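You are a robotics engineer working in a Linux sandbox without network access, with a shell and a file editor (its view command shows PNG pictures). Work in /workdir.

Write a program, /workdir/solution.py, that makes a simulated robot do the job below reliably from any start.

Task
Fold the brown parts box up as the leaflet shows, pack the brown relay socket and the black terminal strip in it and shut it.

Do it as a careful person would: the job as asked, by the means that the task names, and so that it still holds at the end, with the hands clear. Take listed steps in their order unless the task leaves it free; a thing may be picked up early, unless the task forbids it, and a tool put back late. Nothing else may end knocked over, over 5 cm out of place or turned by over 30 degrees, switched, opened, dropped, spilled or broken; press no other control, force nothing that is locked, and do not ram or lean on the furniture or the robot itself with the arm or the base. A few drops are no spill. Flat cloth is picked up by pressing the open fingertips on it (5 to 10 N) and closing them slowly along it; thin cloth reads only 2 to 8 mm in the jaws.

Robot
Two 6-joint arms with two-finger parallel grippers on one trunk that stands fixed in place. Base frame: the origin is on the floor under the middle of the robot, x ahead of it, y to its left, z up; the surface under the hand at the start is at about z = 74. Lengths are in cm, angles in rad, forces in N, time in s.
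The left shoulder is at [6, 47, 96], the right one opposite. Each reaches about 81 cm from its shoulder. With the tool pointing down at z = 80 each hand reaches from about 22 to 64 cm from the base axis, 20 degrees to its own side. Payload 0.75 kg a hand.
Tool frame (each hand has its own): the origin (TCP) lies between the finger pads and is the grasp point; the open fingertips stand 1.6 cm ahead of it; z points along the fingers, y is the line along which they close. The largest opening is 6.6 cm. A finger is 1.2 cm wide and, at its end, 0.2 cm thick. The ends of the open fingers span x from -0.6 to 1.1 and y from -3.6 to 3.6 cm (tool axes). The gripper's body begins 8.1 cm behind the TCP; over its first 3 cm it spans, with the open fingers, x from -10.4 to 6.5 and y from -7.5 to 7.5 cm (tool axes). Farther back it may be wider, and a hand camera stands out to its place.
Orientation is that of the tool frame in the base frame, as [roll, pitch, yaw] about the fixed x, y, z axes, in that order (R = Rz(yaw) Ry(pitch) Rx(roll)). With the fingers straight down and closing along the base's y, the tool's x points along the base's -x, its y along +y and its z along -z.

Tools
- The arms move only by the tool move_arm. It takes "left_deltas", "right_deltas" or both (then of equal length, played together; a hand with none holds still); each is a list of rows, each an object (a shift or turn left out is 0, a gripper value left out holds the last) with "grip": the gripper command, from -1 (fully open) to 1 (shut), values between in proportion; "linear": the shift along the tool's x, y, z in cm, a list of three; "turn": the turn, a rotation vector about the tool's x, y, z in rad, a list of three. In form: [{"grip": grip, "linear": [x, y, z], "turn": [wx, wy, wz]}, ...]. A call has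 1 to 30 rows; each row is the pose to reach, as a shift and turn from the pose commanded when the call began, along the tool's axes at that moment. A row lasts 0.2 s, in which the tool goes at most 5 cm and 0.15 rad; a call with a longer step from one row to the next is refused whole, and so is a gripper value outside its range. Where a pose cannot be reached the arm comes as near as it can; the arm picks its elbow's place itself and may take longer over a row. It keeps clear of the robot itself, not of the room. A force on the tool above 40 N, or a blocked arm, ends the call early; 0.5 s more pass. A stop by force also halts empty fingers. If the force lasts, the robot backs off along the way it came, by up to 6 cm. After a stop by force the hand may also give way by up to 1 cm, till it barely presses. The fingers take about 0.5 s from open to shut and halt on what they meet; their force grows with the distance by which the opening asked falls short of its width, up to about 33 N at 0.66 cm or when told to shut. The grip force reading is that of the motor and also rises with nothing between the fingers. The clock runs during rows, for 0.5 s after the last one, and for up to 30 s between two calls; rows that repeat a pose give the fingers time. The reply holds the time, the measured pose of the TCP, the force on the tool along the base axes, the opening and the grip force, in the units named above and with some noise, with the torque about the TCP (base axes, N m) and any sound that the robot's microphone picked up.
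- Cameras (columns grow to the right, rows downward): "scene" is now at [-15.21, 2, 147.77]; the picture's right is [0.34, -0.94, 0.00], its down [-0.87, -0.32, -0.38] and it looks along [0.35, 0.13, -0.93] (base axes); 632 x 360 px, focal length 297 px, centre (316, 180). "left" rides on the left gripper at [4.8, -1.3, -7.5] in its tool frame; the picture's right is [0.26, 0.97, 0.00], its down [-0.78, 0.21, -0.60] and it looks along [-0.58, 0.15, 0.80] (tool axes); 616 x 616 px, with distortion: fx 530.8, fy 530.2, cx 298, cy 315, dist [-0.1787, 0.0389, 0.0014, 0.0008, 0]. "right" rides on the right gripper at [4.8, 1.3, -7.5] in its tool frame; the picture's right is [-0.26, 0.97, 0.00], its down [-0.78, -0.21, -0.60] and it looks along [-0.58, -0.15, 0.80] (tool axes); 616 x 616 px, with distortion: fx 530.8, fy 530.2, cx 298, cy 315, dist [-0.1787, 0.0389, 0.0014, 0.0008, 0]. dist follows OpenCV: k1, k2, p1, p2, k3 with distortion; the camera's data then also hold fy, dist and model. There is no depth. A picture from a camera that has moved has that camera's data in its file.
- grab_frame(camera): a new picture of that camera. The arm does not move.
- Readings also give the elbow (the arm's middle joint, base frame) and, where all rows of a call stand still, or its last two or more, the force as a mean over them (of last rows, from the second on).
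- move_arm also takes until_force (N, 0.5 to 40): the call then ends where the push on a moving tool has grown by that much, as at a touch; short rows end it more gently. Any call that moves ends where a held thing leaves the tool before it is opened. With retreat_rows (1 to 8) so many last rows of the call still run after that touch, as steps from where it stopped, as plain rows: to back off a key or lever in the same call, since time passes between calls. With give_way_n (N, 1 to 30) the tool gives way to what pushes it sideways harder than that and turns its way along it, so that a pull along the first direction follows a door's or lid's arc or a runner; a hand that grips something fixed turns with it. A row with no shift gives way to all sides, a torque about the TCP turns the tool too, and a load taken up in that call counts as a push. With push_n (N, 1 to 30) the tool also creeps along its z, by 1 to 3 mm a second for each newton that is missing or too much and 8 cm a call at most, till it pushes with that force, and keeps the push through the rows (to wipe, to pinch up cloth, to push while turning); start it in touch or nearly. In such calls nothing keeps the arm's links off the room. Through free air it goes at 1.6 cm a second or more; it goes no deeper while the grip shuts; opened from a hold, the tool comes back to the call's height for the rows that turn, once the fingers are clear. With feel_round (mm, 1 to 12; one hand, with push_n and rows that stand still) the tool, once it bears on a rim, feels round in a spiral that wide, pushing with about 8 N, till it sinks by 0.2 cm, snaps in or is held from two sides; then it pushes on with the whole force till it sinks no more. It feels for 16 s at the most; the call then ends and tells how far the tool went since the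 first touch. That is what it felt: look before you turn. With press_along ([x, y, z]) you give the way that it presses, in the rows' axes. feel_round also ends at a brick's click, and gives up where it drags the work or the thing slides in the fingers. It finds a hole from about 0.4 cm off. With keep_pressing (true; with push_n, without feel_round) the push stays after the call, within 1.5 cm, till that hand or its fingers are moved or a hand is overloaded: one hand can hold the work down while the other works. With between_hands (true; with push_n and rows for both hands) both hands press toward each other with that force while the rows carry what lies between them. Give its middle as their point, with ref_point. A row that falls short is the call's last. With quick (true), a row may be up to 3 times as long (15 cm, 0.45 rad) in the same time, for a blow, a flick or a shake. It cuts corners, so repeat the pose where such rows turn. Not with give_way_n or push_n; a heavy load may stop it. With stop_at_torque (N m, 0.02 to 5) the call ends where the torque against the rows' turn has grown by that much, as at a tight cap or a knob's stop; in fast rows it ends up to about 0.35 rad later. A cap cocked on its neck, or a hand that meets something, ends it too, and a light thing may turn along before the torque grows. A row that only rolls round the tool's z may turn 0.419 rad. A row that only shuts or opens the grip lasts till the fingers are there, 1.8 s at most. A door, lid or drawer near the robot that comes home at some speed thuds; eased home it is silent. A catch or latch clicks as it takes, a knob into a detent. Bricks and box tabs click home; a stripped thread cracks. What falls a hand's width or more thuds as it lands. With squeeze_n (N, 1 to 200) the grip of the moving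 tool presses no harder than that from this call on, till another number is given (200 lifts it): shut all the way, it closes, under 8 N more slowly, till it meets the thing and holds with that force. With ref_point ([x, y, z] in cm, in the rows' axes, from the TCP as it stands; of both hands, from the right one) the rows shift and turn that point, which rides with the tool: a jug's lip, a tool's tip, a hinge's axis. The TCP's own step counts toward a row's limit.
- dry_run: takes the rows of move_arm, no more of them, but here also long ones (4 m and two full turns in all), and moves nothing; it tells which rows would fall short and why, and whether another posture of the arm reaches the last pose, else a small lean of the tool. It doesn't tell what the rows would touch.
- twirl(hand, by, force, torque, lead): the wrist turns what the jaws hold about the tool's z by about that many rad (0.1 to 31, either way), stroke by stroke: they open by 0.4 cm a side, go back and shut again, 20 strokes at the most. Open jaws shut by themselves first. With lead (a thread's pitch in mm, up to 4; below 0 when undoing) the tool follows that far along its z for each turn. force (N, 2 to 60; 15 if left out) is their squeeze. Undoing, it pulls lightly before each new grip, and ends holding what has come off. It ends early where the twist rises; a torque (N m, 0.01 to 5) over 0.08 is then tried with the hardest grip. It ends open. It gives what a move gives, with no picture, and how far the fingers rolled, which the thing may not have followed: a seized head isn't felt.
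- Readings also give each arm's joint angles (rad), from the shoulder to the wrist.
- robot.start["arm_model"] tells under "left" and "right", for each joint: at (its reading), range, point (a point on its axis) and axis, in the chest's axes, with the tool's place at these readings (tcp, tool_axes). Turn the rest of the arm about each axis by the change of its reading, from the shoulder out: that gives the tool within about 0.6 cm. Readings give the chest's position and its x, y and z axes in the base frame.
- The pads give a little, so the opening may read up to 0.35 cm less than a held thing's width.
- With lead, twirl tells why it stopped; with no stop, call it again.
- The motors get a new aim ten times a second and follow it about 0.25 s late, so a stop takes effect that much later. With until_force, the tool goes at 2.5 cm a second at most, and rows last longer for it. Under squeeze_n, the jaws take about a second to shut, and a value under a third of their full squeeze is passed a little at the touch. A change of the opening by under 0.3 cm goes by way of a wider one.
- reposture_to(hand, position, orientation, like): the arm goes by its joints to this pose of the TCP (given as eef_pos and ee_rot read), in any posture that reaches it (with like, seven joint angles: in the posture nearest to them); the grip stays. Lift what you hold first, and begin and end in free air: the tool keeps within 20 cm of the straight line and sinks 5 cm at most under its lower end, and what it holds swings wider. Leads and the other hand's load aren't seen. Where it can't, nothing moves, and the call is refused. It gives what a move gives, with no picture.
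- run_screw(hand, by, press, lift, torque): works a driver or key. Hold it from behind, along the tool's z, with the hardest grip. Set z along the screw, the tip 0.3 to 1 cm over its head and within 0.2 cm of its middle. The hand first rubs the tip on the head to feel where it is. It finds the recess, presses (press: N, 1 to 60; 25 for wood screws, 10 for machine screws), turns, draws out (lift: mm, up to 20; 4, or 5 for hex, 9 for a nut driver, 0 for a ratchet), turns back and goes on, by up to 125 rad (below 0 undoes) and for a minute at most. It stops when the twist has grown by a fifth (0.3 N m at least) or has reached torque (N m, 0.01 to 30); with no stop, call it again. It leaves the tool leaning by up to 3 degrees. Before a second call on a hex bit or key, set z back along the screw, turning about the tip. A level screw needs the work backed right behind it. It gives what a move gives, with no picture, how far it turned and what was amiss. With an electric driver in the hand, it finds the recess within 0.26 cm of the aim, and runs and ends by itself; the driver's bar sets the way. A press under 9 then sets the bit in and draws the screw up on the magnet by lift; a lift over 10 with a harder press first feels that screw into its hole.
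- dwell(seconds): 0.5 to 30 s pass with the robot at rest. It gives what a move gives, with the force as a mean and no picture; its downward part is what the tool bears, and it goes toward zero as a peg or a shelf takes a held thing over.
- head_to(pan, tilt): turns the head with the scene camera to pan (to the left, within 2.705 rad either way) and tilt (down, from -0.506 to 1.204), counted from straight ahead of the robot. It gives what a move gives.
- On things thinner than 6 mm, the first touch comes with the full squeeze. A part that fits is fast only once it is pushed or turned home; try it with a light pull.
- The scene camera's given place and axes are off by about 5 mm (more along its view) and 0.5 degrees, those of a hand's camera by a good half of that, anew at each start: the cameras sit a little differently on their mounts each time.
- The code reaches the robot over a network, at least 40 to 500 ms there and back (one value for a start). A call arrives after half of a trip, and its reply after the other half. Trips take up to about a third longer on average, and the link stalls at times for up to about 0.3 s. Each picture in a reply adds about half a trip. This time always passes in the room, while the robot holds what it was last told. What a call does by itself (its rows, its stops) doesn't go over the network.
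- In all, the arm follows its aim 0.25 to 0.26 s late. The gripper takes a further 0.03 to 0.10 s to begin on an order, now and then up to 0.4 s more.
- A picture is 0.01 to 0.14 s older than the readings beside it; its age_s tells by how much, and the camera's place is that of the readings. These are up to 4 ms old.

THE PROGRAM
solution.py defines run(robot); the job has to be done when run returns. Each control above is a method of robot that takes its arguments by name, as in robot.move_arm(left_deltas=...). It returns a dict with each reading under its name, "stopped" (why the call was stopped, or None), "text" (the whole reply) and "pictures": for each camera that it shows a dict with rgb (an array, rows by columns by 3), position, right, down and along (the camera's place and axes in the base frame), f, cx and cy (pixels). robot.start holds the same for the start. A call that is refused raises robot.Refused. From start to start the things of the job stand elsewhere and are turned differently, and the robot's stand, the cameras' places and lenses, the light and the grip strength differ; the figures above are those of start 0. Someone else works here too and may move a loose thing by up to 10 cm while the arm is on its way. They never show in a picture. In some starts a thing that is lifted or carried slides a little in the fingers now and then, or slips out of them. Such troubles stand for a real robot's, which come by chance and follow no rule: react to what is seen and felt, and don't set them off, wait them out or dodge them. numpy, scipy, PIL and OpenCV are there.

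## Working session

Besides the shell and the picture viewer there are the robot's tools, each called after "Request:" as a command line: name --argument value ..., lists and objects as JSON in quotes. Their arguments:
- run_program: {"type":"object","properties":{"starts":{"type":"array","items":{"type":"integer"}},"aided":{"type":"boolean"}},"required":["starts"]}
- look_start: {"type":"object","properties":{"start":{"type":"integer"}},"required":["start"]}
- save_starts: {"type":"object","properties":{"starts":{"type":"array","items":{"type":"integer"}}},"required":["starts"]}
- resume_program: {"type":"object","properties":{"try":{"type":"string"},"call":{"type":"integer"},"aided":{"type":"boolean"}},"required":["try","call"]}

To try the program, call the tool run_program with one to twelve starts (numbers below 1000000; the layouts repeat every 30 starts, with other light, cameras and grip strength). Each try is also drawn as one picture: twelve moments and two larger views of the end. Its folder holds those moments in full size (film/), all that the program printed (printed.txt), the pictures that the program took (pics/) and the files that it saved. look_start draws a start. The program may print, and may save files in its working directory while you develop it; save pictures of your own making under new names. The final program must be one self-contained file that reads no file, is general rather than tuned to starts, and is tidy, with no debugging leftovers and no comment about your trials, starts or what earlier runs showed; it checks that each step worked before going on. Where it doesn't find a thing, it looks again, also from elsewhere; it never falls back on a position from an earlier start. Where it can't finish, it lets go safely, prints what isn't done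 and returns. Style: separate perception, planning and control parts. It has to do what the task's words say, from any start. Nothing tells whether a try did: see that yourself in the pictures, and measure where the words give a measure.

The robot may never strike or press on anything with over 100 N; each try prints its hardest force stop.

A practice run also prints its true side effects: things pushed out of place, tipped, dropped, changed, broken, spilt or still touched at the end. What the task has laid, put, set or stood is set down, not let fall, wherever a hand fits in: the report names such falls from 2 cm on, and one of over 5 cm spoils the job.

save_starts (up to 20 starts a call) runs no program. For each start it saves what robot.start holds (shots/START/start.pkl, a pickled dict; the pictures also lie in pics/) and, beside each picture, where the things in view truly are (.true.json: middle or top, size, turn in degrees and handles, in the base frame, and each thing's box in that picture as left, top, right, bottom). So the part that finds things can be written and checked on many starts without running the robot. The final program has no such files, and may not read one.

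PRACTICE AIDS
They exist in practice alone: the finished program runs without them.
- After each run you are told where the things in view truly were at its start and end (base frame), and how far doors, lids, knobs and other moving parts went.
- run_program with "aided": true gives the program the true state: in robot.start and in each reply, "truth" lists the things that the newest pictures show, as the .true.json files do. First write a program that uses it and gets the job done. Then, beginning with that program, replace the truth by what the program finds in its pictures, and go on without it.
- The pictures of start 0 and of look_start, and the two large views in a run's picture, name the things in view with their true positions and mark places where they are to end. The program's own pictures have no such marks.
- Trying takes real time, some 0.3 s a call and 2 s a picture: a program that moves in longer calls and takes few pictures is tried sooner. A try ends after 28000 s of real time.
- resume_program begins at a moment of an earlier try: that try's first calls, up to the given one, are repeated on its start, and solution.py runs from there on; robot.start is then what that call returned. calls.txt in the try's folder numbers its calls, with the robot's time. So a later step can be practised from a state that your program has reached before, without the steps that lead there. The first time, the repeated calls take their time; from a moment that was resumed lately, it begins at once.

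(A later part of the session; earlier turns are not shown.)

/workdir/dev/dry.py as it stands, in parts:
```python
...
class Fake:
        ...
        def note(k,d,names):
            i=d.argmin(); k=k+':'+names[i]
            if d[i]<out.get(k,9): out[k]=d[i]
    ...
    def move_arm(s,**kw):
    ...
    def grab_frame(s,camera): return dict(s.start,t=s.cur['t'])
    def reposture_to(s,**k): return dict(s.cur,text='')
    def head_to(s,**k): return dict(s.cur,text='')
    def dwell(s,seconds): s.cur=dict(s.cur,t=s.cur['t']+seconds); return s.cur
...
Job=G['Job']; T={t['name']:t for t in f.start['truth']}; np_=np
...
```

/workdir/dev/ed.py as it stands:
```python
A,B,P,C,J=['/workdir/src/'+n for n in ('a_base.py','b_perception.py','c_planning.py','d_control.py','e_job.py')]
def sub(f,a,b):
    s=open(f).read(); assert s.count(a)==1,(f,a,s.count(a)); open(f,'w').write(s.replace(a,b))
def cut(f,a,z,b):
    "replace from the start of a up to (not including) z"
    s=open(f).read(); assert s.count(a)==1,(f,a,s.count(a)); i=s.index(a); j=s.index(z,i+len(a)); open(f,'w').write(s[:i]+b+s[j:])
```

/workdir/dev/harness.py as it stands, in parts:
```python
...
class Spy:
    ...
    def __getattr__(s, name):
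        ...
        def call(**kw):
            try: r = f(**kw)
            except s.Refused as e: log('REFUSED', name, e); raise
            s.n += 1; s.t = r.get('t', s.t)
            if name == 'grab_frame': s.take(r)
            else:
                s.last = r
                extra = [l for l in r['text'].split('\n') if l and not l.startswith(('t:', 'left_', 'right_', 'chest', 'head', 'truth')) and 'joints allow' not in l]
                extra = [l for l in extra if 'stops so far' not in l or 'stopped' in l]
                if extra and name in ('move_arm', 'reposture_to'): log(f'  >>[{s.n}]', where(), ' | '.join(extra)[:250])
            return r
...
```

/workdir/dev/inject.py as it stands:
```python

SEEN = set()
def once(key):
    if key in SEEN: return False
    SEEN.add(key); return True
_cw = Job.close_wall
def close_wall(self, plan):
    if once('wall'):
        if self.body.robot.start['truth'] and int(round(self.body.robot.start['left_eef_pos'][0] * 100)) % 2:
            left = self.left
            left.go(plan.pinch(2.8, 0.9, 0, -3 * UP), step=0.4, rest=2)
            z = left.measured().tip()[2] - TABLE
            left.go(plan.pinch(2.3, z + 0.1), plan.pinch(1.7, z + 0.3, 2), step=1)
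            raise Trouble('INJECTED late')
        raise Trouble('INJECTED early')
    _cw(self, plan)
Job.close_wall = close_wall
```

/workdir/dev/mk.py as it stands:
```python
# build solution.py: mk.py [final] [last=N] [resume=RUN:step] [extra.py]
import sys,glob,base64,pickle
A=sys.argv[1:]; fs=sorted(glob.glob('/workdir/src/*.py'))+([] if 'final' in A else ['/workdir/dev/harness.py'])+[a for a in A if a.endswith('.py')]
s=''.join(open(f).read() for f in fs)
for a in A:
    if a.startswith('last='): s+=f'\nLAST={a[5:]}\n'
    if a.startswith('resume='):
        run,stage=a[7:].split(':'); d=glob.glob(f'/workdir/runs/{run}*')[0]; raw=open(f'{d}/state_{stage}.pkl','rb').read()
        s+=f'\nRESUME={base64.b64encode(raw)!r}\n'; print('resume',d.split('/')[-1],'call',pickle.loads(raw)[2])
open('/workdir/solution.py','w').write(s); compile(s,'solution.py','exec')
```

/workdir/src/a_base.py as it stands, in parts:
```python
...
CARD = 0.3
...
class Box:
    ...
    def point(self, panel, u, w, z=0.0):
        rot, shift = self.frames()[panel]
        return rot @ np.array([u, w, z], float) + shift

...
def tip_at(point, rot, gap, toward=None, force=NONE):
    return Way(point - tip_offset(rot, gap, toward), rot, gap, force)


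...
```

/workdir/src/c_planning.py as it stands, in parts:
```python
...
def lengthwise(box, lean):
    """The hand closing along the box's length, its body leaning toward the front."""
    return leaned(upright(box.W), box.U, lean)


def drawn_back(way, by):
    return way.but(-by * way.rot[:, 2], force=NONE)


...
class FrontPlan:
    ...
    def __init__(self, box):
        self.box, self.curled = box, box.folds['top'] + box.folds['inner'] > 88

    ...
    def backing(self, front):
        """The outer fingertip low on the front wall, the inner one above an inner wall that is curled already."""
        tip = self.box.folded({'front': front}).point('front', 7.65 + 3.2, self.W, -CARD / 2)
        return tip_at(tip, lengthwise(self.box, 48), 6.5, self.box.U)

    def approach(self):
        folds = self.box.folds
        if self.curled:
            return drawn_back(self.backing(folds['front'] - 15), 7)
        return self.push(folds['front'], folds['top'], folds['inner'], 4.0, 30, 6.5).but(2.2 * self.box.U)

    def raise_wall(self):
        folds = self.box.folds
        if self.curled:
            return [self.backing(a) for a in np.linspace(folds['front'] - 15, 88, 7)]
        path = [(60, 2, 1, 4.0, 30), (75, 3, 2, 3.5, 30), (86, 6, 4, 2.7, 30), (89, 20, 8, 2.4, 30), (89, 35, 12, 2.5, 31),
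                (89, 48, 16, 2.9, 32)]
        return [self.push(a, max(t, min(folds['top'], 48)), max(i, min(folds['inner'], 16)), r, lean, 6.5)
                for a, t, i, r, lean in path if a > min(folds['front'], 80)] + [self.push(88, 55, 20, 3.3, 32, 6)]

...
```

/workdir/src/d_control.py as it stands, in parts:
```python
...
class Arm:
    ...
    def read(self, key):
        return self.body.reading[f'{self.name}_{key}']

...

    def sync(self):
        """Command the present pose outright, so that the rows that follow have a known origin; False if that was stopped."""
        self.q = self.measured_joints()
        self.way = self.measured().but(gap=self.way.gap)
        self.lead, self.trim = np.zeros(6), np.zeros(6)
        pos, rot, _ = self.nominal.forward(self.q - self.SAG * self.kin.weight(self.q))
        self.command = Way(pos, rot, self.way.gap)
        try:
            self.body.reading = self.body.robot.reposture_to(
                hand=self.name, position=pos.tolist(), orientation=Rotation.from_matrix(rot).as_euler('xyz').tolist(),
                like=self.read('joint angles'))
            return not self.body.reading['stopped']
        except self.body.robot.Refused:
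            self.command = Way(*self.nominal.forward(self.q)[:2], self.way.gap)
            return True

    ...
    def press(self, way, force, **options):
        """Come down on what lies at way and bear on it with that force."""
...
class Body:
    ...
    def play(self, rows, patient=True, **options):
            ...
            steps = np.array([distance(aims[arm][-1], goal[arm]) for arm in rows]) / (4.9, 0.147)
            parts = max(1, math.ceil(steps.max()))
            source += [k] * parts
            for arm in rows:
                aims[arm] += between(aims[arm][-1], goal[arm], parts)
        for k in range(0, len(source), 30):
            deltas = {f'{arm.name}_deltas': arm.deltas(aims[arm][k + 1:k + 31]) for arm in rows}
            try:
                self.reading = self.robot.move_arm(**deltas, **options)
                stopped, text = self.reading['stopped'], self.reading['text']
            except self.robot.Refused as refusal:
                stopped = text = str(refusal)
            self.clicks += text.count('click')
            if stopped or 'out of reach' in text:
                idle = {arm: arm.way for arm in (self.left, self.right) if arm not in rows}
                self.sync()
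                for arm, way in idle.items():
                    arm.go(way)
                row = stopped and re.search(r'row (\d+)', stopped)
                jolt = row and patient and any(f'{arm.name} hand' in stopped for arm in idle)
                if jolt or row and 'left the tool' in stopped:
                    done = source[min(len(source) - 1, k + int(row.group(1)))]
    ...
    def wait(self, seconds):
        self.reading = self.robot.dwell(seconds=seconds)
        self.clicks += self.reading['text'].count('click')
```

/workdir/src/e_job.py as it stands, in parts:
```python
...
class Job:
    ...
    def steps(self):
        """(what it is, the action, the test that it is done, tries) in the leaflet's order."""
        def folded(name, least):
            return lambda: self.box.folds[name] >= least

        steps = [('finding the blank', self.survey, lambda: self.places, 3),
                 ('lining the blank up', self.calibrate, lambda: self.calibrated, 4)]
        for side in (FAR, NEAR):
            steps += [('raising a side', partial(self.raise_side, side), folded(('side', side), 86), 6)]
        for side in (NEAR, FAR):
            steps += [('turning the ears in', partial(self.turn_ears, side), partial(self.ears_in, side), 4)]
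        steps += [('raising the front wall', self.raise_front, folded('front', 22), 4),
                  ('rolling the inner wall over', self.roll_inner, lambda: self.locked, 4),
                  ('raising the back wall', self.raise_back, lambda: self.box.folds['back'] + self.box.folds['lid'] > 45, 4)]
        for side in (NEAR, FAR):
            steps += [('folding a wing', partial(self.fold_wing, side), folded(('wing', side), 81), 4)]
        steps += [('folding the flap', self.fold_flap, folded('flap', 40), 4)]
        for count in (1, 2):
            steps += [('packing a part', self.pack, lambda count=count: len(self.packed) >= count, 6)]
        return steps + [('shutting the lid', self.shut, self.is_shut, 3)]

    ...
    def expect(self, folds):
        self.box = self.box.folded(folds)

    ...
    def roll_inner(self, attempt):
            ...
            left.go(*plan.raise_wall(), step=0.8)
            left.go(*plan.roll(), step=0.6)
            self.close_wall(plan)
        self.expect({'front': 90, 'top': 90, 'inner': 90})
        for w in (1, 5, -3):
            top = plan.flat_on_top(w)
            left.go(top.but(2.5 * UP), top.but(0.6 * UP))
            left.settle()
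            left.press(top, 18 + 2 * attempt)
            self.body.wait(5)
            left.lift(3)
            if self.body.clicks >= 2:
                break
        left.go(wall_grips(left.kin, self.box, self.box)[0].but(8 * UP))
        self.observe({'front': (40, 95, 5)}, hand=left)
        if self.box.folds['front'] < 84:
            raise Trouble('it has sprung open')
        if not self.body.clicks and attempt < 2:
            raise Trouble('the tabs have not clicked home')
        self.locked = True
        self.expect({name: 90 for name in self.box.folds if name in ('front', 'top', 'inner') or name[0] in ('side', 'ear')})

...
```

```bash
cd /workdir; for s in 9 24; do sed -n '/== 7/,$p' runs/059_start$s/log.txt | grep -v "held thing" | cut -c1-130 | head -7;  n=$(grep "== 7" runs/059_start$s/log.txt | awk '{print $(NF-1)}'); awk -v n=$n '$1>=n' runs/059_start$s/moves.txt | grep " l tip" | grep -v "withdraw" | uniq | cut -c1-140 | head -14; done
```

```text
== 7 rolling the inner wall over call 237 t485
#243 t498 confirm<roll_inner+l (30.9-0.23,-9.5-0.09,91+0.3) fr36+1
!! rolling the inner wall over: INJECTED early
#262 t534 review (30.5-0.11,-9.9-0.02,91-0.5) fr36+14 to1+78 in1+2
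#267 t545 confirm<roll_inner+l (30.5-0.09,-9.8-0.01,91-0.4) fr50-1 to57+23 in29-26
!! rolling the inner wall over: the inner wall has jammed
#287 t584 review (30.0-0.03,-9.5+0.01,91-0.8) fr50-3 to57+24 in29-24 sN92-8
241 roll_inner l tip[29.  13.  83.6] e[ 0.    0.08 -0.03] r[0.1 0.2 0. ] F[2.8, -3.3, -2.1] g6.56 f0.0
244 roll_inner l tip[29.2 11.6 78.4] e[0.01 0.28 0.03] r[0.1 0.  0. ] F[-2.1, 2.0, 2.3] g6.56 f0.2
245 roll_inner l tip[29.3 11.2 78.4] e[ 0.05 -0.09 -0.03] r[-0.   0.   0.2] F[-2.5, 3.3, 1.4] g6.56 f0.0
246 roll_inner l tip[29.8 -2.5 79.6] e[0.29 0.32 0.04] r[ 0.3 -0.   0.2] F[-2.4, 7.6, 2.7] g5.97 f0.0
255 roll_inner l tip[29.7 -3.4 76. ] e[ 0.17 -0.24  0.41] r[-0.7 -0.2  0.2] F[1.7, -2.3, 4.5] g2.93 f1.5
265 roll_inner l tip[29.2  5.4 85.1] e[-0.07  0.09 -0.13] r[ 0.2 -0.1 -0.2] F[-2.0, 2.5, 0.3] g6.6 f0.1
268 roll_inner l tip[29.4  3.7 80.3] e[0.1  0.26 0.06] r[-0.   0.   0.1] F[-2.8, 2.7, 1.5] g6.6 f0.1
269 roll_inner l tip[29.3  3.3 80.1] e[-0.02 -0.09 -0.11] r[-0.1 -0.1 -0.1] F[-1.8, 3.0, 1.5] g6.6 f0.1
270 roll_inner l tip[29.3 -2.9 79.5] e[ 0.01  0.15 -0.04] r[ 0.2  0.2 -0.1] F[-3.4, 6.9, 2.4] g6.07 f3.0
271 roll_inner l tip[29.7 -4.  77.4] e[ 0.33 -0.54  1.81] r[-1.7 -0.5  0.3] F[-3.9, 8.9, 17.5] g4.76 f32.3
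272 close_wall<close_wall l tip[29.7 -4.1 77.4] e[ 0.33 -0.64  2.47] r[-1.8 -0.9  0.3] F[-3.5, 9.2, 25.6] g4.77 f31.9
273 close_wall<close_wall l tip[29.4 -3.2 78. ] e[ 0.04 -0.49  0.26] r[-1.  -0.2  0.2] F[4.8, -12.3, -0.2] g4.71 f30.7
274 close_wall<close_wall l tip[29.4 -3.2 78. ] e[ 0.04 -0.44  0.28] r[-1.  -0.1  0.3] F[4.3, -11.1, -0.2] g4.71 f31.0
275 close_wall<close_wall l tip[29.2 -2.9 78. ] e[-0.09 -0.33 -0.1 ] r[-0.7  0.   0.1] F[6.0, -12.9, 0.6] g4.71 f31.4
== 7 rolling the inner wall over call 217 t393
#223 t406 confirm<roll_inner+l (30.4+0.41,-9.6-0.05,91-0.2) fr36+2
!! rolling the inner wall over: INJECTED early
#245 t439 review (29.9+0.56,-10.0-0.16,91-0.3) fr36+13 to1+78 in1+2
#250 t450 confirm<roll_inner+l (30.1+0.66,-9.7-0.15,91-0.5) fr49-1 to57+23 in27-24
!! rolling the inner wall over: the inner wall has jammed
#270 t485 review (29.3+0.48,-9.0-0.08,90-0.2) fr49-3 to57+25 in27-21
221 roll_inner l tip[29.4 13.  83.5] e[-0.06 -0.07 -0.04] r[0.  0.1 0.3] F[2.8, -2.9, -2.5] g6.59 f0.1
224 roll_inner l tip[29.4 11.1 78.6] e[-0.15 -0.06  0.06] r[ 0.1 -0.1 -0. ] F[-1.6, 1.7, 1.8] g6.59 f0.1
225 roll_inner l tip[30.1 -2.5 79.5] e[ 0.37  0.41 -0.07] r[0.3 0.2 0.4] F[-3.1, 8.8, 3.9] g5.98 f0.0
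238 roll_inner l tip[30.1 -3.5 76.4] e[ 0.32 -0.23  0.78] r[-0.8 -0.6  0.1] F[2.0, -3.0, 5.0] g2.95 f1.3
248 roll_inner l tip[29.1  5.4 85.4] e[-0.14  0.12  0.07] r[ 0.3 -0.  -0.2] F[-1.9, 3.9, 0.5] g6.54 f0.0
251 roll_inner l tip[29.5  3.7 80.3] e[-0.1   0.18  0.01] r[ 0.3 -0.  -0.1] F[-2.2, 3.6, 2.3] g6.54 f0.0
252 roll_inner l tip[29.6  3.4 80.3] e[ 0.   -0.1  -0.03] r[-0.1 -0.2  0.1] F[-1.6, 3.7, 1.2] g6.54 f0.1
253 roll_inner l tip[29.9 -2.9 79.5] e[ 0.24  0.23 -0.1 ] r[0.4 0.3 0.5] F[-2.6, 9.1, 2.9] g5.99 f10.6
254 roll_inner l tip[30.2 -3.7 76.9] e[ 0.47 -0.2   1.28] r[-0.9 -0.8  0.2] F[-3.1, 8.9, 12.2] g4.97 f26.8
255 close_wall<close_wall l tip[30.2 -4.  76.3] e[ 0.49 -0.51  1.38] r[-1.3 -0.9  0.2] F[-2.8, 6.1, 17.4] g4.32 f31.7
256 close_wall<close_wall l tip[29.5 -3.2 76.3] e[-0.22 -0.44 -0.32] r[-0.1 -0.3  0.1] F[5.7, -13.7, 0.3] g4.29 f31.3
257 close_wall<close_wall l tip[29.5 -3.2 76.3] e[-0.24 -0.39 -0.31] r[-0.3 -0.1 -0.1] F[4.7, -13.1, 0.0] g4.3 f30.9
258 close_wall<close_wall l tip[29.2 -2.8 76.4] e[-0.5  -0.25 -0.63] r[ 0.1  0.  -0.2] F[4.5, -14.5, -1.8] g4.37 f33.2
259 close_wall<close_wall l tip[29.3 -2.9 77.1] e[-0.38 -0.32  0.36] r[-0.3  0.2 -0.5] F[-3.3, 6.5, 4.5] g4.25 f30.7
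```

```bash
cd /workdir; python3 - <<'E'
exec(open('/workdir/dev/ed.py').read())
sub(P,"box.folds['top'] + box.folds['inner'] > 88","box.folds['top'] + box.folds['inner'] > 60")
sub(P,'''        """The outer fingertip low on the front wall, the inner one above an inner wall that is curled already."""
        tip = self.box.folded({'front': front}).point('front', 7.65 + 3.2, self.W, -CARD / 2)
        return tip_at(tip, lengthwise(self.box, 48), 6.5, self.box.U)''','''        """The outer fingertip on the front wall, the inner one above an inner wall that is curled already."""
        tip = self.box.folded({'front': front}).point('front', 7.65 + 4.5, self.W, -CARD / 2)
        return tip_at(tip, lengthwise(self.box, 63), 6.5, self.box.U)''')
sub(P,"drawn_back(self.backing(folds['front'] - 15), 7)","drawn_back(self.backing(folds['front'] - 12), 5)")
sub(P,"np.linspace(folds['front'] - 15, 88, 7)","np.linspace(folds['front'] - 12, 88, 7)")
E
python3 dev/mk.py last=7 dev/inject.py; cat > tmp/inj2.py <<'E'

_rv = Job.review
def review(self):
    _rv(self); self.expect({'front': 50, 'top': 56, 'inner': 25})
Job.review = review
E
python3 dev/mk.py last=7 dev/inject.py tmp/inj2.py; for n in 9 6 4; do TOL=1.0 python3 dev/dry.py $n | grep -v turn_ears; done; python3 dev/mk.py last=7 dev/inject.py
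```

```text
!! rolling the inner wall over: INJECTED early
!! 136 close_wall<close_wall [left.go(plan.pinch(2.3, z + 0.1), plan.pinch(1.5, ] l~in:cam=0.7
!! 137 close_wall<close_wall [left.go(left.way.but(gap=0), rest=3)] l~in:cam=0.7
!! 138 close_wall<close_wall [left.go(plan.pinch(0.9, z, -2, -10 * UP).but(gap=0] l~in:cam=0.6
!! 139 close_wall<close_wall [left.go(plan.pinch(1.2, 1.0), plan.pinch(1.8, 1.0)] l~in:cam=0.6
!! 140 close_wall<close_wall [left.go(left.way.but(gap=2.5), left.way.but(7 * UP] l~in:cam=0.6
dry end t 391.4 calls 144
!! {'side': {-1: (34.5, -21.5), 1: (40.3, -21.5)}, 'front': (32.0, -21.5), 'roll': (31.0, -12.0), 'lid': (35.5, -12.0)}
!! rolling the inner wall over: INJECTED early
!! 136 close_wall<close_wall [left.go(plan.pinch(2.3, z + 0.1), plan.pinch(1.5, ] l~in:cam=0.7
!! 137 close_wall<close_wall [left.go(left.way.but(gap=0), rest=3)] l~in:cam=0.7
!! 138 close_wall<close_wall [left.go(plan.pinch(0.9, z, -2, -10 * UP).but(gap=0] l~in:cam=0.6
!! 139 close_wall<close_wall [left.go(plan.pinch(1.2, 1.0), plan.pinch(1.8, 1.0)] l~in:cam=0.6
!! 140 close_wall<close_wall [left.go(left.way.but(gap=2.5), left.way.but(7 * UP] l~in:cam=0.6
dry end t 392.9 calls 144
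!! rolling the inner wall over: INJECTED late
!! 138 close_wall<close_wall [left.go(plan.pinch(2.3, z + 0.1), plan.pinch(1.5, ] l~in:cam=0.7
!! 139 close_wall<close_wall [left.go(left.way.but(gap=0), rest=3)] l~in:cam=0.7
!! 140 close_wall<close_wall [left.go(plan.pinch(0.9, z, -2, -10 * UP).but(gap=0] l~in:cam=0.6
!! 141 close_wall<close_wall [left.go(plan.pinch(1.2, 1.0), plan.pinch(1.8, 1.0)] l~in:cam=0.6
!! 142 close_wall<close_wall [left.go(left.way.but(gap=2.5), left.way.but(7 * UP] l~in:cam=0.6
dry end t 392.9 calls 146
```

Request:
run_program --starts '[9,24,25]' --aided true

```text
start 9: the program ran to its end; ended at 540 s after 266 calls; force stops 0; side effects: lot box is still touched; picture: runs/060_start9/film.png
truly, at the start (base frame, cm): brown parts box middle [39.1, -10.1, 74.1], turned -178.0 degrees; brown relay socket middle [35.8, 28.0, 75.9], turned 42.0 degrees; brown parts box inside top [39.2, -10.2, 74.3], turned -178.0 degrees; black terminal strip middle [41.9, 19.5, 75.9], turned 117.0 degrees; brown parts box right side middle [27.2, -10.5, 74.1], turned to -0.0 degrees (shut 90.0, open 0.0); order board middle [39.2, 23.6, 74.5], turned 37.0 degrees; brown parts box inner wall middle [38.5, 6.5, 74.1], turned to -0.0 degrees (shut 90.0, open 0.0); brown parts box right front ear middle [26.9, -0.3, 74.1], turned to -0.0 degrees (shut 90.0, open 0.0); brown parts box wall top middle [38.6, 3.4, 74.1], turned to -0.0 degrees (shut 90.0, open 0.0); brown parts box right back ear middle [27.6, -20.8, 74.1], turned to 0.0 degrees (shut 90.0, open 0.0); brown parts box front wall middle [38.7, 0.4, 74.1], turned to -0.0 degrees (shut 90.0, open 0.0); brown parts box back wall middle [39.5, -20.5, 74.1], turned to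 -0.0 degrees (shut 90.0, open 0.0); brown parts box left front ear middle [50.6, 0.6, 74.1], turned to -0.0 degrees (shut 90.0, open 0.0); brown parts box left side middle [51.1, -9.6, 74.1], turned to -0.0 degrees (shut 90.0, open 0.0); brown parts box right lid wing middle [29.1, -31.1, 74.1], turned to 0.0 degrees (shut 90.0, open 0.0); brown parts box lid middle [39.9, -30.4, 74.1], turned to 0.0 degrees (shut 90.0, open 0.0)
truly, at the end (base frame, cm): brown parts box middle [30.8, -9.8, 74.1], turned -179.0 degrees; brown relay socket middle [35.8, 28.0, 75.9], turned 42.0 degrees; brown parts box inside top [30.8, -9.9, 74.3], turned -179.0 degrees; black terminal strip middle [41.9, 19.5, 75.9], turned 117.0 degrees; brown parts box back wall middle [31.0, -20.2, 74.1], turned to 0.1 degrees (shut 90.0, open 0.0); brown parts box right back ear middle [24.7, -17.4, 76.9], turned to 85.3 degrees (shut 90.0, open 0.0); brown parts box wall top middle [30.7, -2.4, 79.7], turned to 80.3 degrees (shut 90.0, open 0.0); brown parts box inner wall middle [30.7, -2.8, 77.1], turned to 98.8 degrees (shut 90.0, open 0.0); brown parts box front wall middle [30.7, -2.1, 76.9], turned to 89.6 degrees (shut 90.0, open 0.0); brown parts box right side middle [21.7, -9.9, 76.9], turned to 90.0 degrees (shut 90.0, open 0.0); brown parts box left side middle [40.0, -9.6, 76.9], turned to 90.1 degrees (shut 90.0, open 0.0); brown parts box lid middle [31.2, -30.1, 74.2], turned to -0.1 degrees (shut 90.0, open 0.0); brown parts box right lid wing middle [20.4, -30.6, 74.2], turned to 1.3 degrees (shut 90.0, open 0.0); brown parts box left lid wing middle [42.0, -30.2, 74.2], turned to 0.2 degrees (shut 90.0, open 0.0); brown parts box lid flap middle [31.3, -39.5, 74.2], turned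 to 0.4 degrees (shut 90.0, open 0.0); order board middle [39.2, 23.6, 74.5], turned 37.0 degrees
truly, parts that move: brown parts box right side turns from 90 (shut) to 0 (open) degrees: -0 at the start, -0 to 157.9 on the way, 90 at the end; brown parts box inner wall turns from 90 (shut) to 0 (open) degrees: -0 at the start, -0 to 109.8 on the way, 98.8 at the end; brown parts box right front ear turns from 90 (shut) to 0 (open) degrees: -0 at the start, -68.4 to 148.4 on the way, 89.6 at the end; brown parts box wall top turns from 90 (shut) to 0 (open) degrees: -0 at the start, -0.1 to 97.1 on the way, 80.3 at the end; brown parts box right back ear turns from 90 (shut) to 0 (open) degrees: 0 at the start, -64 to 152.2 on the way, 85.3 at the end; brown parts box front wall turns from 90 (shut) to 0 (open) degrees: -0 at the start, -1.6 to 90.8 on the way, 89.6 at the end; brown parts box back wall turns from 90 (shut) to 0 (open) degrees: -0 at the start, -1 to 3.4 on the way, 0.1 at the end; brown parts box left front ear turns from 90 (shut) to 0 (open) degrees: -0 at the start, -72 to 156.5 on the way, 89.6 at the end
rolling the inner wall over: INJECTED early

start 24: the program ran to its end; ended at 484 s after 262 calls; force stops 0; side effects: lot box is still touched; picture: runs/060_start24/film.png
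truly, at the start (base frame, cm): brown parts box middle [39.2, -4.7, 74.1], turned -178.0 degrees; brown relay socket middle [46.5, 21.1, 75.9], turned 173.0 degrees; brown parts box inside top [39.2, -4.9, 74.3], turned -178.0 degrees; black terminal strip middle [49.0, 31.2, 75.9], turned -112.0 degrees; brown parts box inner wall middle [38.6, 11.8, 74.1], turned to -0.0 degrees (shut 90.0, open 0.0); brown parts box wall top middle [38.7, 8.8, 74.1], turned to -0.0 degrees (shut 90.0, open 0.0); order board middle [47.7, 26.5, 74.5], turned 168.0 degrees; brown parts box front wall middle [38.9, 5.7, 74.1], turned to -0.0 degrees (shut 90.0, open 0.0); brown parts box right side middle [27.3, -5.1, 74.1], turned to -0.0 degrees (shut 90.0, open 0.0); brown parts box back wall middle [39.6, -15.1, 74.1], turned to -0.0 degrees (shut 90.0, open 0.0); brown parts box right front ear middle [27.0, 5.1, 74.1], turned to -0.0 degrees (shut 90.0, open 0.0); brown parts box right back ear middle [27.7, -15.4, 74.1], turned to 0.0 degrees (shut 90.0, open 0.0); brown parts box left front ear middle [50.8, 6.0, 74.1], turned to -0.0 degrees (shut 90.0, open 0.0); brown parts box left side middle [51.2, -4.3, 74.1], turned to -0.0 degrees (shut 90.0, open 0.0); brown parts box left back ear middle [51.5, -14.5, 74.1], turned to 0.0 degrees (shut 90.0, open 0.0); brown parts box lid middle [40.0, -25.0, 74.1], turned to 0.0 degrees (shut 90.0, open 0.0)
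truly, at the end (base frame, cm): brown parts box middle [30.0, -9.7, 74.1], turned -179.0 degrees; brown parts box inside top [30.0, -9.9, 74.3], turned -179.0 degrees; brown parts box back wall middle [30.1, -20.2, 74.1], turned to 0.2 degrees (shut 90.0, open 0.0); brown parts box right back ear middle [23.9, -17.4, 76.9], turned to 84.9 degrees (shut 90.0, open 0.0); brown parts box wall top middle [29.8, -2.4, 79.7], turned to 81.1 degrees (shut 90.0, open 0.0); brown parts box inner wall middle [29.8, -2.8, 77.0], turned to 98.1 degrees (shut 90.0, open 0.0); brown parts box front wall middle [29.8, -2.0, 76.9], turned to 89.6 degrees (shut 90.0, open 0.0); brown parts box right side middle [20.8, -9.9, 76.9], turned to 90.4 degrees (shut 90.0, open 0.0); brown parts box left side middle [39.1, -9.6, 76.9], turned to 90.3 degrees (shut 90.0, open 0.0); brown parts box lid middle [30.3, -30.0, 74.2], turned to -0.2 degrees (shut 90.0, open 0.0); brown parts box lid flap middle [30.5, -39.5, 74.2], turned to 0.3 degrees (shut 90.0, open 0.0); order board middle [47.7, 26.5, 74.5], turned 168.0 degrees
truly, parts that move: brown parts box inner wall turns from 90 (shut) to 0 (open) degrees: -0 at the start, -0 to 109.4 on the way, 98.1 at the end; brown parts box wall top turns from 90 (shut) to 0 (open) degrees: -0 at the start, -0.2 to 97.8 on the way, 81.1 at the end; brown parts box front wall turns from 90 (shut) to 0 (open) degrees: -0 at the start, -1.3 to 90.9 on the way, 89.6 at the end; brown parts box right side turns from 90 (shut) to 0 (open) degrees: -0 at the start, -0 to 157.4 on the way, 90.4 at the end; brown parts box back wall turns from 90 (shut) to 0 (open) degrees: -0 at the start, -0.6 to 0.5 on the way, 0.2 at the end; brown parts box right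 front ear turns from 90 (shut) to 0 (open) degrees: -0 at the start, -66.9 to 148.9 on the way, 89.6 at the end; brown parts box right back ear turns from 90 (shut) to 0 (open) degrees: 0 at the start, -63.2 to 152.9 on the way, 84.9 at the end; brown parts box left front ear turns from 90 (shut) to 0 (open) degrees: -0 at the start, -72.2 to 155.1 on the way, 89.6 at the end
rolling the inner wall over: INJECTED early

start 25: the program ran to its end; ended at 717 s after 328 calls; force stops 0; side effects: lot box is still touched; picture: runs/060_start25/film.png
truly, at the start (base frame, cm): brown parts box middle [40.4, -15.7, 74.1], turned -154.0 degrees; brown relay socket middle [41.4, 28.2, 75.9], turned -75.0 degrees; brown parts box inside top [40.4, -15.9, 74.3], turned -154.0 degrees; black terminal strip middle [31.1, 26.7, 75.9], turned 0.0 degrees; order board middle [36.0, 27.3, 74.5], turned -80.0 degrees; brown parts box right side middle [29.7, -21.0, 74.1], turned to -0.0 degrees (shut 90.0, open 0.0); brown parts box right front ear middle [25.1, -11.8, 74.1], turned to -0.0 degrees (shut 90.0, open 0.0); brown parts box front wall middle [35.7, -6.4, 74.1], turned to -0.0 degrees (shut 90.0, open 0.0); brown parts box wall top middle [34.4, -3.6, 74.1], turned to -0.0 degrees (shut 90.0, open 0.0); brown parts box inner wall middle [33.0, -0.9, 74.1], turned to -0.0 degrees (shut 90.0, open 0.0); brown parts box right back ear middle [34.3, -30.2, 74.1], turned to 0.0 degrees (shut 90.0, open 0.0); brown parts box back wall middle [45.0, -25.1, 74.1], turned to -0.0 degrees (shut 90.0, open 0.0); brown parts box left front ear middle [46.5, -1.3, 74.1], turned to -0.0 degrees (shut 90.0, open 0.0); brown parts box left side middle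 [51.0, -10.4, 74.1], turned to -0.0 degrees (shut 90.0, open 0.0); brown parts box left back ear middle [55.6, -19.6, 74.1], turned to 0.0 degrees (shut 90.0, open 0.0); brown parts box right lid wing middle [39.9, -39.0, 74.1], turned to 0.0 degrees (shut 90.0, open 0.0)
truly, at the end (base frame, cm): brown parts box middle [30.3, -9.0, 74.1], turned -179.0 degrees; brown relay socket middle [41.4, 28.2, 75.9], turned -75.0 degrees; brown parts box inside top [30.3, -9.2, 74.3], turned -179.0 degrees; black terminal strip middle [31.1, 26.7, 75.9], turned 0.0 degrees; brown parts box back wall middle [30.5, -19.5, 74.1], turned to 0.1 degrees (shut 90.0, open 0.0); brown parts box right back ear middle [24.2, -16.7, 76.9], turned to 84.8 degrees (shut 90.0, open 0.0); brown parts box wall top middle [30.3, -1.7, 79.7], turned to 80.8 degrees (shut 90.0, open 0.0); brown parts box inner wall middle [30.3, -2.1, 77.0], turned to 98.4 degrees (shut 90.0, open 0.0); brown parts box front wall middle [30.2, -1.4, 76.9], turned to 89.6 degrees (shut 90.0, open 0.0); brown parts box right side middle [21.2, -9.1, 76.9], turned to 89.8 degrees (shut 90.0, open 0.0); brown parts box left side middle [39.5, -8.9, 76.9], turned to 90.0 degrees (shut 90.0, open 0.0); brown parts box lid middle [30.6, -29.4, 74.2], turned to -0.1 degrees (shut 90.0, open 0.0); brown parts box left lid wing middle [41.4, -29.6, 74.2], turned to 0.1 degrees (shut 90.0, open 0.0); brown parts box lid flap middle [30.7, -38.8, 74.2], turned to 0.3 degrees (shut 90.0, open 0.0); order board middle [36.0, 27.3, 74.5], turned -80.0 degrees; box leaflet middle [69.1, -9.2, 87.3], turned -76.0 degrees
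truly, parts that move: brown parts box right side turns from 90 (shut) to 0 (open) degrees: -0 at the start, -0 to 158.4 on the way, 89.8 at the end; brown parts box right front ear turns from 90 (shut) to 0 (open) degrees: -0 at the start, -70.2 to 147 on the way, 89.6 at the end; brown parts box front wall turns from 90 (shut) to 0 (open) degrees: -0 at the start, -1.2 to 90.5 on the way, 89.6 at the end; brown parts box wall top turns from 90 (shut) to 0 (open) degrees: -0 at the start, -0.1 to 96.7 on the way, 80.8 at the end; brown parts box inner wall turns from 90 (shut) to 0 (open) degrees: -0 at the start, -0 to 110.2 on the way, 98.4 at the end; brown parts box right back ear turns from 90 (shut) to 0 (open) degrees: 0 at the start, -64.3 to 150.3 on the way, 84.8 at the end; brown parts box back wall turns from 90 (shut) to 0 (open) degrees: -0 at the start, -0.4 to 3.9 on the way, 0.1 at the end; brown parts box left front ear turns from 90 (shut) to 0 (open) degrees: -0 at the start, -73.3 to 153.6 on the way, 89.6 at the end
rolling the inner wall over: INJECTED late
rolling the inner wall over: the tabs have not clicked home
rolling the inner wall over: it has sprung open
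```

```bash
cd /workdir; python3 - <<'E'
exec(open('/workdir/dev/ed.py').read())
sub(C,'''            self.body.reading = self.body.robot.reposture_to(
                hand=self.name, position=pos.tolist(), orientation=Rotation.from_matrix(rot).as_euler('xyz').tolist(),
                like=self.read('joint angles'))
''','''            self.body.note(self.body.robot.reposture_to(
                hand=self.name, position=pos.tolist(), orientation=Rotation.from_matrix(rot).as_euler('xyz').tolist(),
                like=self.read('joint angles')))
''')
sub(C,'''    def sync(self):
        for _ in range(3):''','''    def note(self, reply):
        self.reading = reply
        self.clicks += reply['text'].count('click')

    def sync(self):
        for _ in range(3):''')
sub(C,"                self.reading = self.robot.move_arm(**deltas, **options)\n","                self.note(self.robot.move_arm(**deltas, **options))\n")
sub(C,"            self.clicks += text.count('click')\n","")
sub(C,'''        self.reading = self.robot.dwell(seconds=seconds)
        self.clicks += self.reading['text'].count('click')''','''        self.note(self.robot.dwell(seconds=seconds))''')
sub(J,"if not self.body.clicks and attempt < 2:","if not self.body.clicks and attempt < 4:")
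sub(J,"left.press(top, 18 + 2 * attempt)","left.press(top, 18 + attempt)")
sub(J,"self.roll_inner, lambda: self.locked, 4)","self.roll_inner, lambda: self.locked, 6)")
E
sed -i "s/def reposture_to(s,\*\*k): return dict(s.cur,text='')/def reposture_to(s,**k): return dict(s.cur,text='',stopped=None)/" dev/dry.py; sed -i "s/if extra and name in ('move_arm', 'reposture_to')/if extra and name in ('move_arm', 'reposture_to') or 'heard' in r['text']/" dev/harness.py; python3 dev/mk.py; TOL=0.7 python3 dev/dry.py 3 | grep -v "fold_wing.* r~fl\|shut.* r~"; cp -r src old/src10b
```

```text
!! 100 turn_ears [arm.go(*plan.leave())] r~d405:rail=0.5
!! DONE
dry end t 606.9 calls 205
```

Request:
run_program --starts '[30,31,33,36,38,41,44,46,49,51,55,58]' --aided true

```text
start 30: the program ran to its end; ended at 791 s after 368 calls; force stops 0; side effects: none; picture: runs/061_start30/film.png
truly, at the start (base frame, cm): brown parts box middle [29.7, -1.3, 74.1], turned 155.0 degrees; brown relay socket middle [28.6, 37.4, 75.9], turned 48.0 degrees; brown parts box inside top [29.6, -1.5, 74.3], turned 155.0 degrees; black terminal strip middle [35.5, 29.6, 75.9], turned 123.0 degrees; brown parts box front wall middle [34.1, 8.1, 74.1], turned to -0.0 degrees (shut 90.0, open 0.0); brown parts box right side middle [18.9, 3.7, 74.1], turned to -0.0 degrees (shut 90.0, open 0.0); order board middle [32.3, 33.4, 74.5], turned 43.0 degrees; brown parts box wall top middle [35.4, 10.9, 74.1], turned to -0.0 degrees (shut 90.0, open 0.0); brown parts box back wall middle [25.3, -10.8, 74.1], turned to -0.0 degrees (shut 90.0, open 0.0); brown parts box right front ear middle [23.2, 13.0, 74.1], turned to -0.0 degrees (shut 90.0, open 0.0); brown parts box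 left side middle [40.5, -6.4, 74.1], turned to -0.0 degrees (shut 90.0, open 0.0); brown parts box inner wall middle [36.7, 13.7, 74.1], turned to -0.0 degrees (shut 90.0, open 0.0); brown parts box left front ear middle [44.8, 2.9, 74.1], turned to -0.0 degrees (shut 90.0, open 0.0); brown parts box left back ear middle [36.1, -15.7, 74.1], turned to 0.0 degrees (shut 90.0, open 0.0); brown parts box lid middle [21.1, -19.8, 74.1], turned to -0.0 degrees (shut 90.0, open 0.0); brown parts box left lid wing middle [30.7, -24.6, 74.1], turned to 0.0 degrees (shut 90.0, open 0.0)
truly, at the end (base frame, cm): brown relay socket middle [39.1, -8.4, 75.2], turned 4.0 degrees; order board middle [32.3, 33.4, 74.5], turned 43.0 degrees; brown parts box lid middle [35.8, -9.5, 79.3], turned to 94.6 degrees (shut 90.0, open 0.0); brown parts box right side middle [26.7, -9.2, 76.9], turned to 89.7 degrees (shut 90.0, open 0.0)
truly, parts that move: brown parts box front wall turns from 90 (shut) to 0 (open) degrees: -0 at the start, -1.8 to 90.8 on the way, 89.5 at the end; brown parts box right side turns from 90 (shut) to 0 (open) degrees: -0 at the start, -0 to 157.7 on the way, 89.7 at the end; brown parts box wall top turns from 90 (shut) to 0 (open) degrees: -0 at the start, -0.2 to 98.2 on the way, 92.2 at the end; brown parts box back wall turns from 90 (shut) to 0 (open) degrees: -0 at the start, -1.3 to 90.5 on the way, 88.1 at the end; brown parts box right front ear turns from 90 (shut) to 0 (open) degrees: -0 at the start, -68 to 148.4 on the way, 89.6 at the end; brown parts box left side turns from 90 (shut) to 0 (open) degrees: -0 at the start, -0 to 159.6 on the way, 89.7 at the end; brown parts box inner wall turns from 90 (shut) to 0 (open) degrees: -0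 at the start, -0 to 109.6 on the way, 87 at the end; brown parts box left front ear turns from 90 (shut) to 0 (open) degrees: -0 at the start, -74.1 to 153.1 on the way, 89.6 at the end
DONE

start 31: the program ran to its end; ended at 769 s after 360 calls; force stops 0; side effects: none; picture: runs/061_start31/film.png
truly, at the start (base frame, cm): brown parts box middle [38.9, -10.0, 74.1], turned 167.0 degrees; brown relay socket middle [40.9, 26.0, 75.9], turned -75.0 degrees; brown parts box inside top [38.9, -10.2, 74.3], turned 167.0 degrees; black terminal strip middle [30.6, 24.5, 75.9], turned 0.0 degrees; order board middle [35.5, 25.1, 74.5], turned -80.0 degrees; brown parts box right side middle [27.3, -7.3, 74.1], turned to -0.0 degrees (shut 90.0, open 0.0); brown parts box right front ear middle [29.6, 2.6, 74.1], turned to -0.0 degrees (shut 90.0, open 0.0); brown parts box inner wall middle [42.6, 6.1, 74.1], turned to -0.0 degrees (shut 90.0, open 0.0); brown parts box right back ear middle [25.0, -17.3, 74.1], turned to 0.0 degrees (shut 90.0, open 0.0); brown parts box wall top middle [41.9, 3.1, 74.1], turned to -0.0 degrees (shut 90.0, open 0.0); brown parts box front wall middle [41.3, 0.1, 74.1], turned to -0.0 degrees (shut 90.0, open 0.0); brown parts box back wall middle [36.5, -20.2, 74.1], turned to -0.0 degrees (shut 90.0, open 0.0); brown parts box right lid wing middle [23.7, -27.7, 74.1], turned to 0.0 degrees (shut 90.0, open 0.0); brown parts box lid middle [34.3, -29.8, 74.1], turned to 0.0 degrees (shut 90.0, open 0.0); brown parts box left side middle [50.5, -12.7, 74.1], turned to -0.0 degrees (shut 90.0, open 0.0); brown parts box left back ear middle [48.2, -22.7, 74.1], turned to 0.0 degrees (shut 90.0, open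 0.0)
truly, at the end (base frame, cm): brown relay socket middle [39.1, -8.5, 75.2], turned -178.0 degrees; order board middle [35.5, 25.1, 74.5], turned -80.0 degrees; brown parts box lid middle [35.8, -9.6, 79.3], turned to 94.5 degrees (shut 90.0, open 0.0); folded blue t-shirt middle [40.2, 79.9, 76.9], turned -179.0 degrees; brown parts box right side middle [26.7, -9.0, 76.9], turned to 90.0 degrees (shut 90.0, open 0.0)
truly, parts that move: brown parts box right side turns from 90 (shut) to 0 (open) degrees: -0 at the start, -0 to 158.1 on the way, 90 at the end; brown parts box right front ear turns from 90 (shut) to 0 (open) degrees: -0 at the start, -69.1 to 147.1 on the way, 89.6 at the end; brown parts box inner wall turns from 90 (shut) to 0 (open) degrees: -0 at the start, -0 to 109.8 on the way, 86.6 at the end; brown parts box right back ear turns from 90 (shut) to 0 (open) degrees: 0 at the start, -65.3 to 154.5 on the way, 89.5 at the end; brown parts box wall top turns from 90 (shut) to 0 (open) degrees: -0 at the start, -0.2 to 98.1 on the way, 92.7 at the end; brown parts box front wall turns from 90 (shut) to 0 (open) degrees: -0 at the start, -1.3 to 90.5 on the way, 89.5 at the end; brown parts box back wall turns from 90 (shut) to 0 (open) degrees: -0 at the start, -1 to 90.5 on the way, 88.1 at the end; brown parts box right lid wing turns from 90 (shut) to 0 (open) degrees: 0 at the start, -0.4 to 153.5 on the way, 91.3 at the end
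raising a side: it has sprung flat again
DONE

start 33: the program ran to its end; ended at 783 s after 369 calls; force stops 0; side effects: none; picture: runs/061_start33/film.png
truly, at the start (base frame, cm): brown parts box middle [34.2, -14.2, 74.1], turned -167.0 degrees; brown relay socket middle [31.9, 18.7, 75.9], turned 102.0 degrees; brown parts box inside top [34.3, -14.4, 74.3], turned -167.0 degrees; black terminal strip middle [42.3, 19.8, 75.9], turned 177.0 degrees; order board middle [37.3, 19.5, 74.5], turned 97.0 degrees; brown parts box inner wall middle [30.4, 1.9, 74.1], turned to -0.0 degrees (shut 90.0, open 0.0); brown parts box wall top middle [31.1, -1.1, 74.1], turned to -0.0 degrees (shut 90.0, open 0.0); brown parts box front wall middle [31.8, -4.1, 74.1], turned to -0.0 degrees (shut 90.0, open 0.0); brown parts box right side middle [22.6, -17.0, 74.1], turned to -0.0 degrees (shut 90.0, open 0.0); brown parts box left front ear middle [43.4, -1.5, 74.1], turned to -0.0 degrees (shut 90.0, open 0.0); brown parts box right back ear middle [25.0, -27.0, 74.1], turned to 0.0 degrees (shut 90.0, open 0.0); brown parts box back wall middle [36.6, -24.4, 74.1], turned to -0.0 degrees (shut 90.0, open 0.0); brown parts box left side middle [45.8, -11.5, 74.1], turned to -0.0 degrees (shut 90.0, open 0.0); brown parts box left back ear middle [48.2, -21.5, 74.1], turned to 0.0 degrees (shut 90.0, open 0.0); brown parts box lid middle [38.9, -34.0, 74.1], turned to 0.0 degrees (shut 90.0, open 0.0); brown parts box right lid wing middle [28.5, -36.8, 74.1], turned to 0.0 degrees (shut 90.0, open 0.0)
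truly, at the end (base frame, cm): black terminal strip middle [38.7, -8.9, 75.2], turned 87.0 degrees; order board middle [37.3, 19.5, 74.5], turned 97.0 degrees; brown parts box lid middle [35.1, -9.7, 79.3], turned to 94.8 degrees (shut 90.0, open 0.0); folded blue t-shirt middle [40.2, 79.9, 76.9], turned -179.0 degrees; brown parts box right side middle [25.9, -8.9, 76.9], turned to 89.8 degrees (shut 90.0, open 0.0)
truly, parts that move: brown parts box inner wall turns from 90 (shut) to 0 (open) degrees: -0 at the start, -0 to 99.5 on the way, 84.4 at the end; brown parts box wall top turns from 90 (shut) to 0 (open) degrees: -0 at the start, -0.1 to 97.5 on the way, 94.8 at the end; brown parts box front wall turns from 90 (shut) to 0 (open) degrees: -0 at the start, -0.9 to 90.8 on the way, 89.5 at the end; brown parts box right side turns from 90 (shut) to 0 (open) degrees: -0 at the start, -0 to 158.5 on the way, 89.8 at the end; brown parts box left front ear turns from 90 (shut) to 0 (open) degrees: -0 at the start, -71.7 to 155.5 on the way, 89.6 at the end; brown parts box right back ear turns from 90 (shut) to 0 (open) degrees: 0 at the start, -65.4 to 151.7 on the way, 89.5 at the end; brown parts box back wall turns from 90 (shut) to 0 (open) degrees: -0 at the start, -0.8 to 90.5 on the way, 87.9 at the end; brown parts box left side turns from 90 (shut) to 0 (open) degrees: -0 at the start, -0 to 158.9 on the way, 89.8 at the end
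DONE

start 36: the program ran to its end; ended at 886 s after 395 calls; force stops 2, the hardest at 45 N; side effects: none; picture: runs/061_start36/film.png
truly, at the start (base frame, cm): brown parts box middle [43.2, -24.5, 74.1], turned -165.0 degrees; brown relay socket middle [39.6, 6.3, 75.9], turned 136.0 degrees; brown parts box inside top [43.3, -24.6, 74.3], turned -165.0 degrees; black terminal strip middle [47.7, 12.9, 75.9], turned -149.0 degrees; order board middle [43.8, 9.9, 74.5], turned 131.0 degrees; brown parts box inner wall middle [38.9, -8.5, 74.1], turned to -0.0 degrees (shut 90.0, open 0.0); brown parts box wall top middle [39.7, -11.4, 74.1], turned to -0.0 degrees (shut 90.0, open 0.0); brown parts box right side middle [31.7, -27.6, 74.1], turned to -0.0 degrees (shut 90.0, open 0.0); brown parts box front wall middle [40.5, -14.4, 74.1], turned to -0.0 degrees (shut 90.0, open 0.0); brown parts box right front ear middle [29.1, -17.7, 74.1], turned to -0.0 degrees (shut 90.0, open 0.0); brown parts box right back ear middle [34.4, -37.5, 74.1], turned to 0.0 degrees (shut 90.0, open 0.0); brown parts box left front ear middle [52.0, -11.4, 74.1], turned to -0.0 degrees (shut 90.0, open 0.0); brown parts box back wall middle [46.0, -34.5, 74.1], turned to -0.0 degrees (shut 90.0, open 0.0); brown parts box left side middle [54.7, -21.3, 74.1], turned to -0.0 degrees (shut 90.0, open 0.0); brown parts box left back ear middle [57.4, -31.2, 74.1], turned to 0.0 degrees (shut 90.0, open 0.0); brown parts box right lid wing middle [38.2, -47.2, 74.1], turned to 0.0 degrees (shut 90.0, open 0.0)
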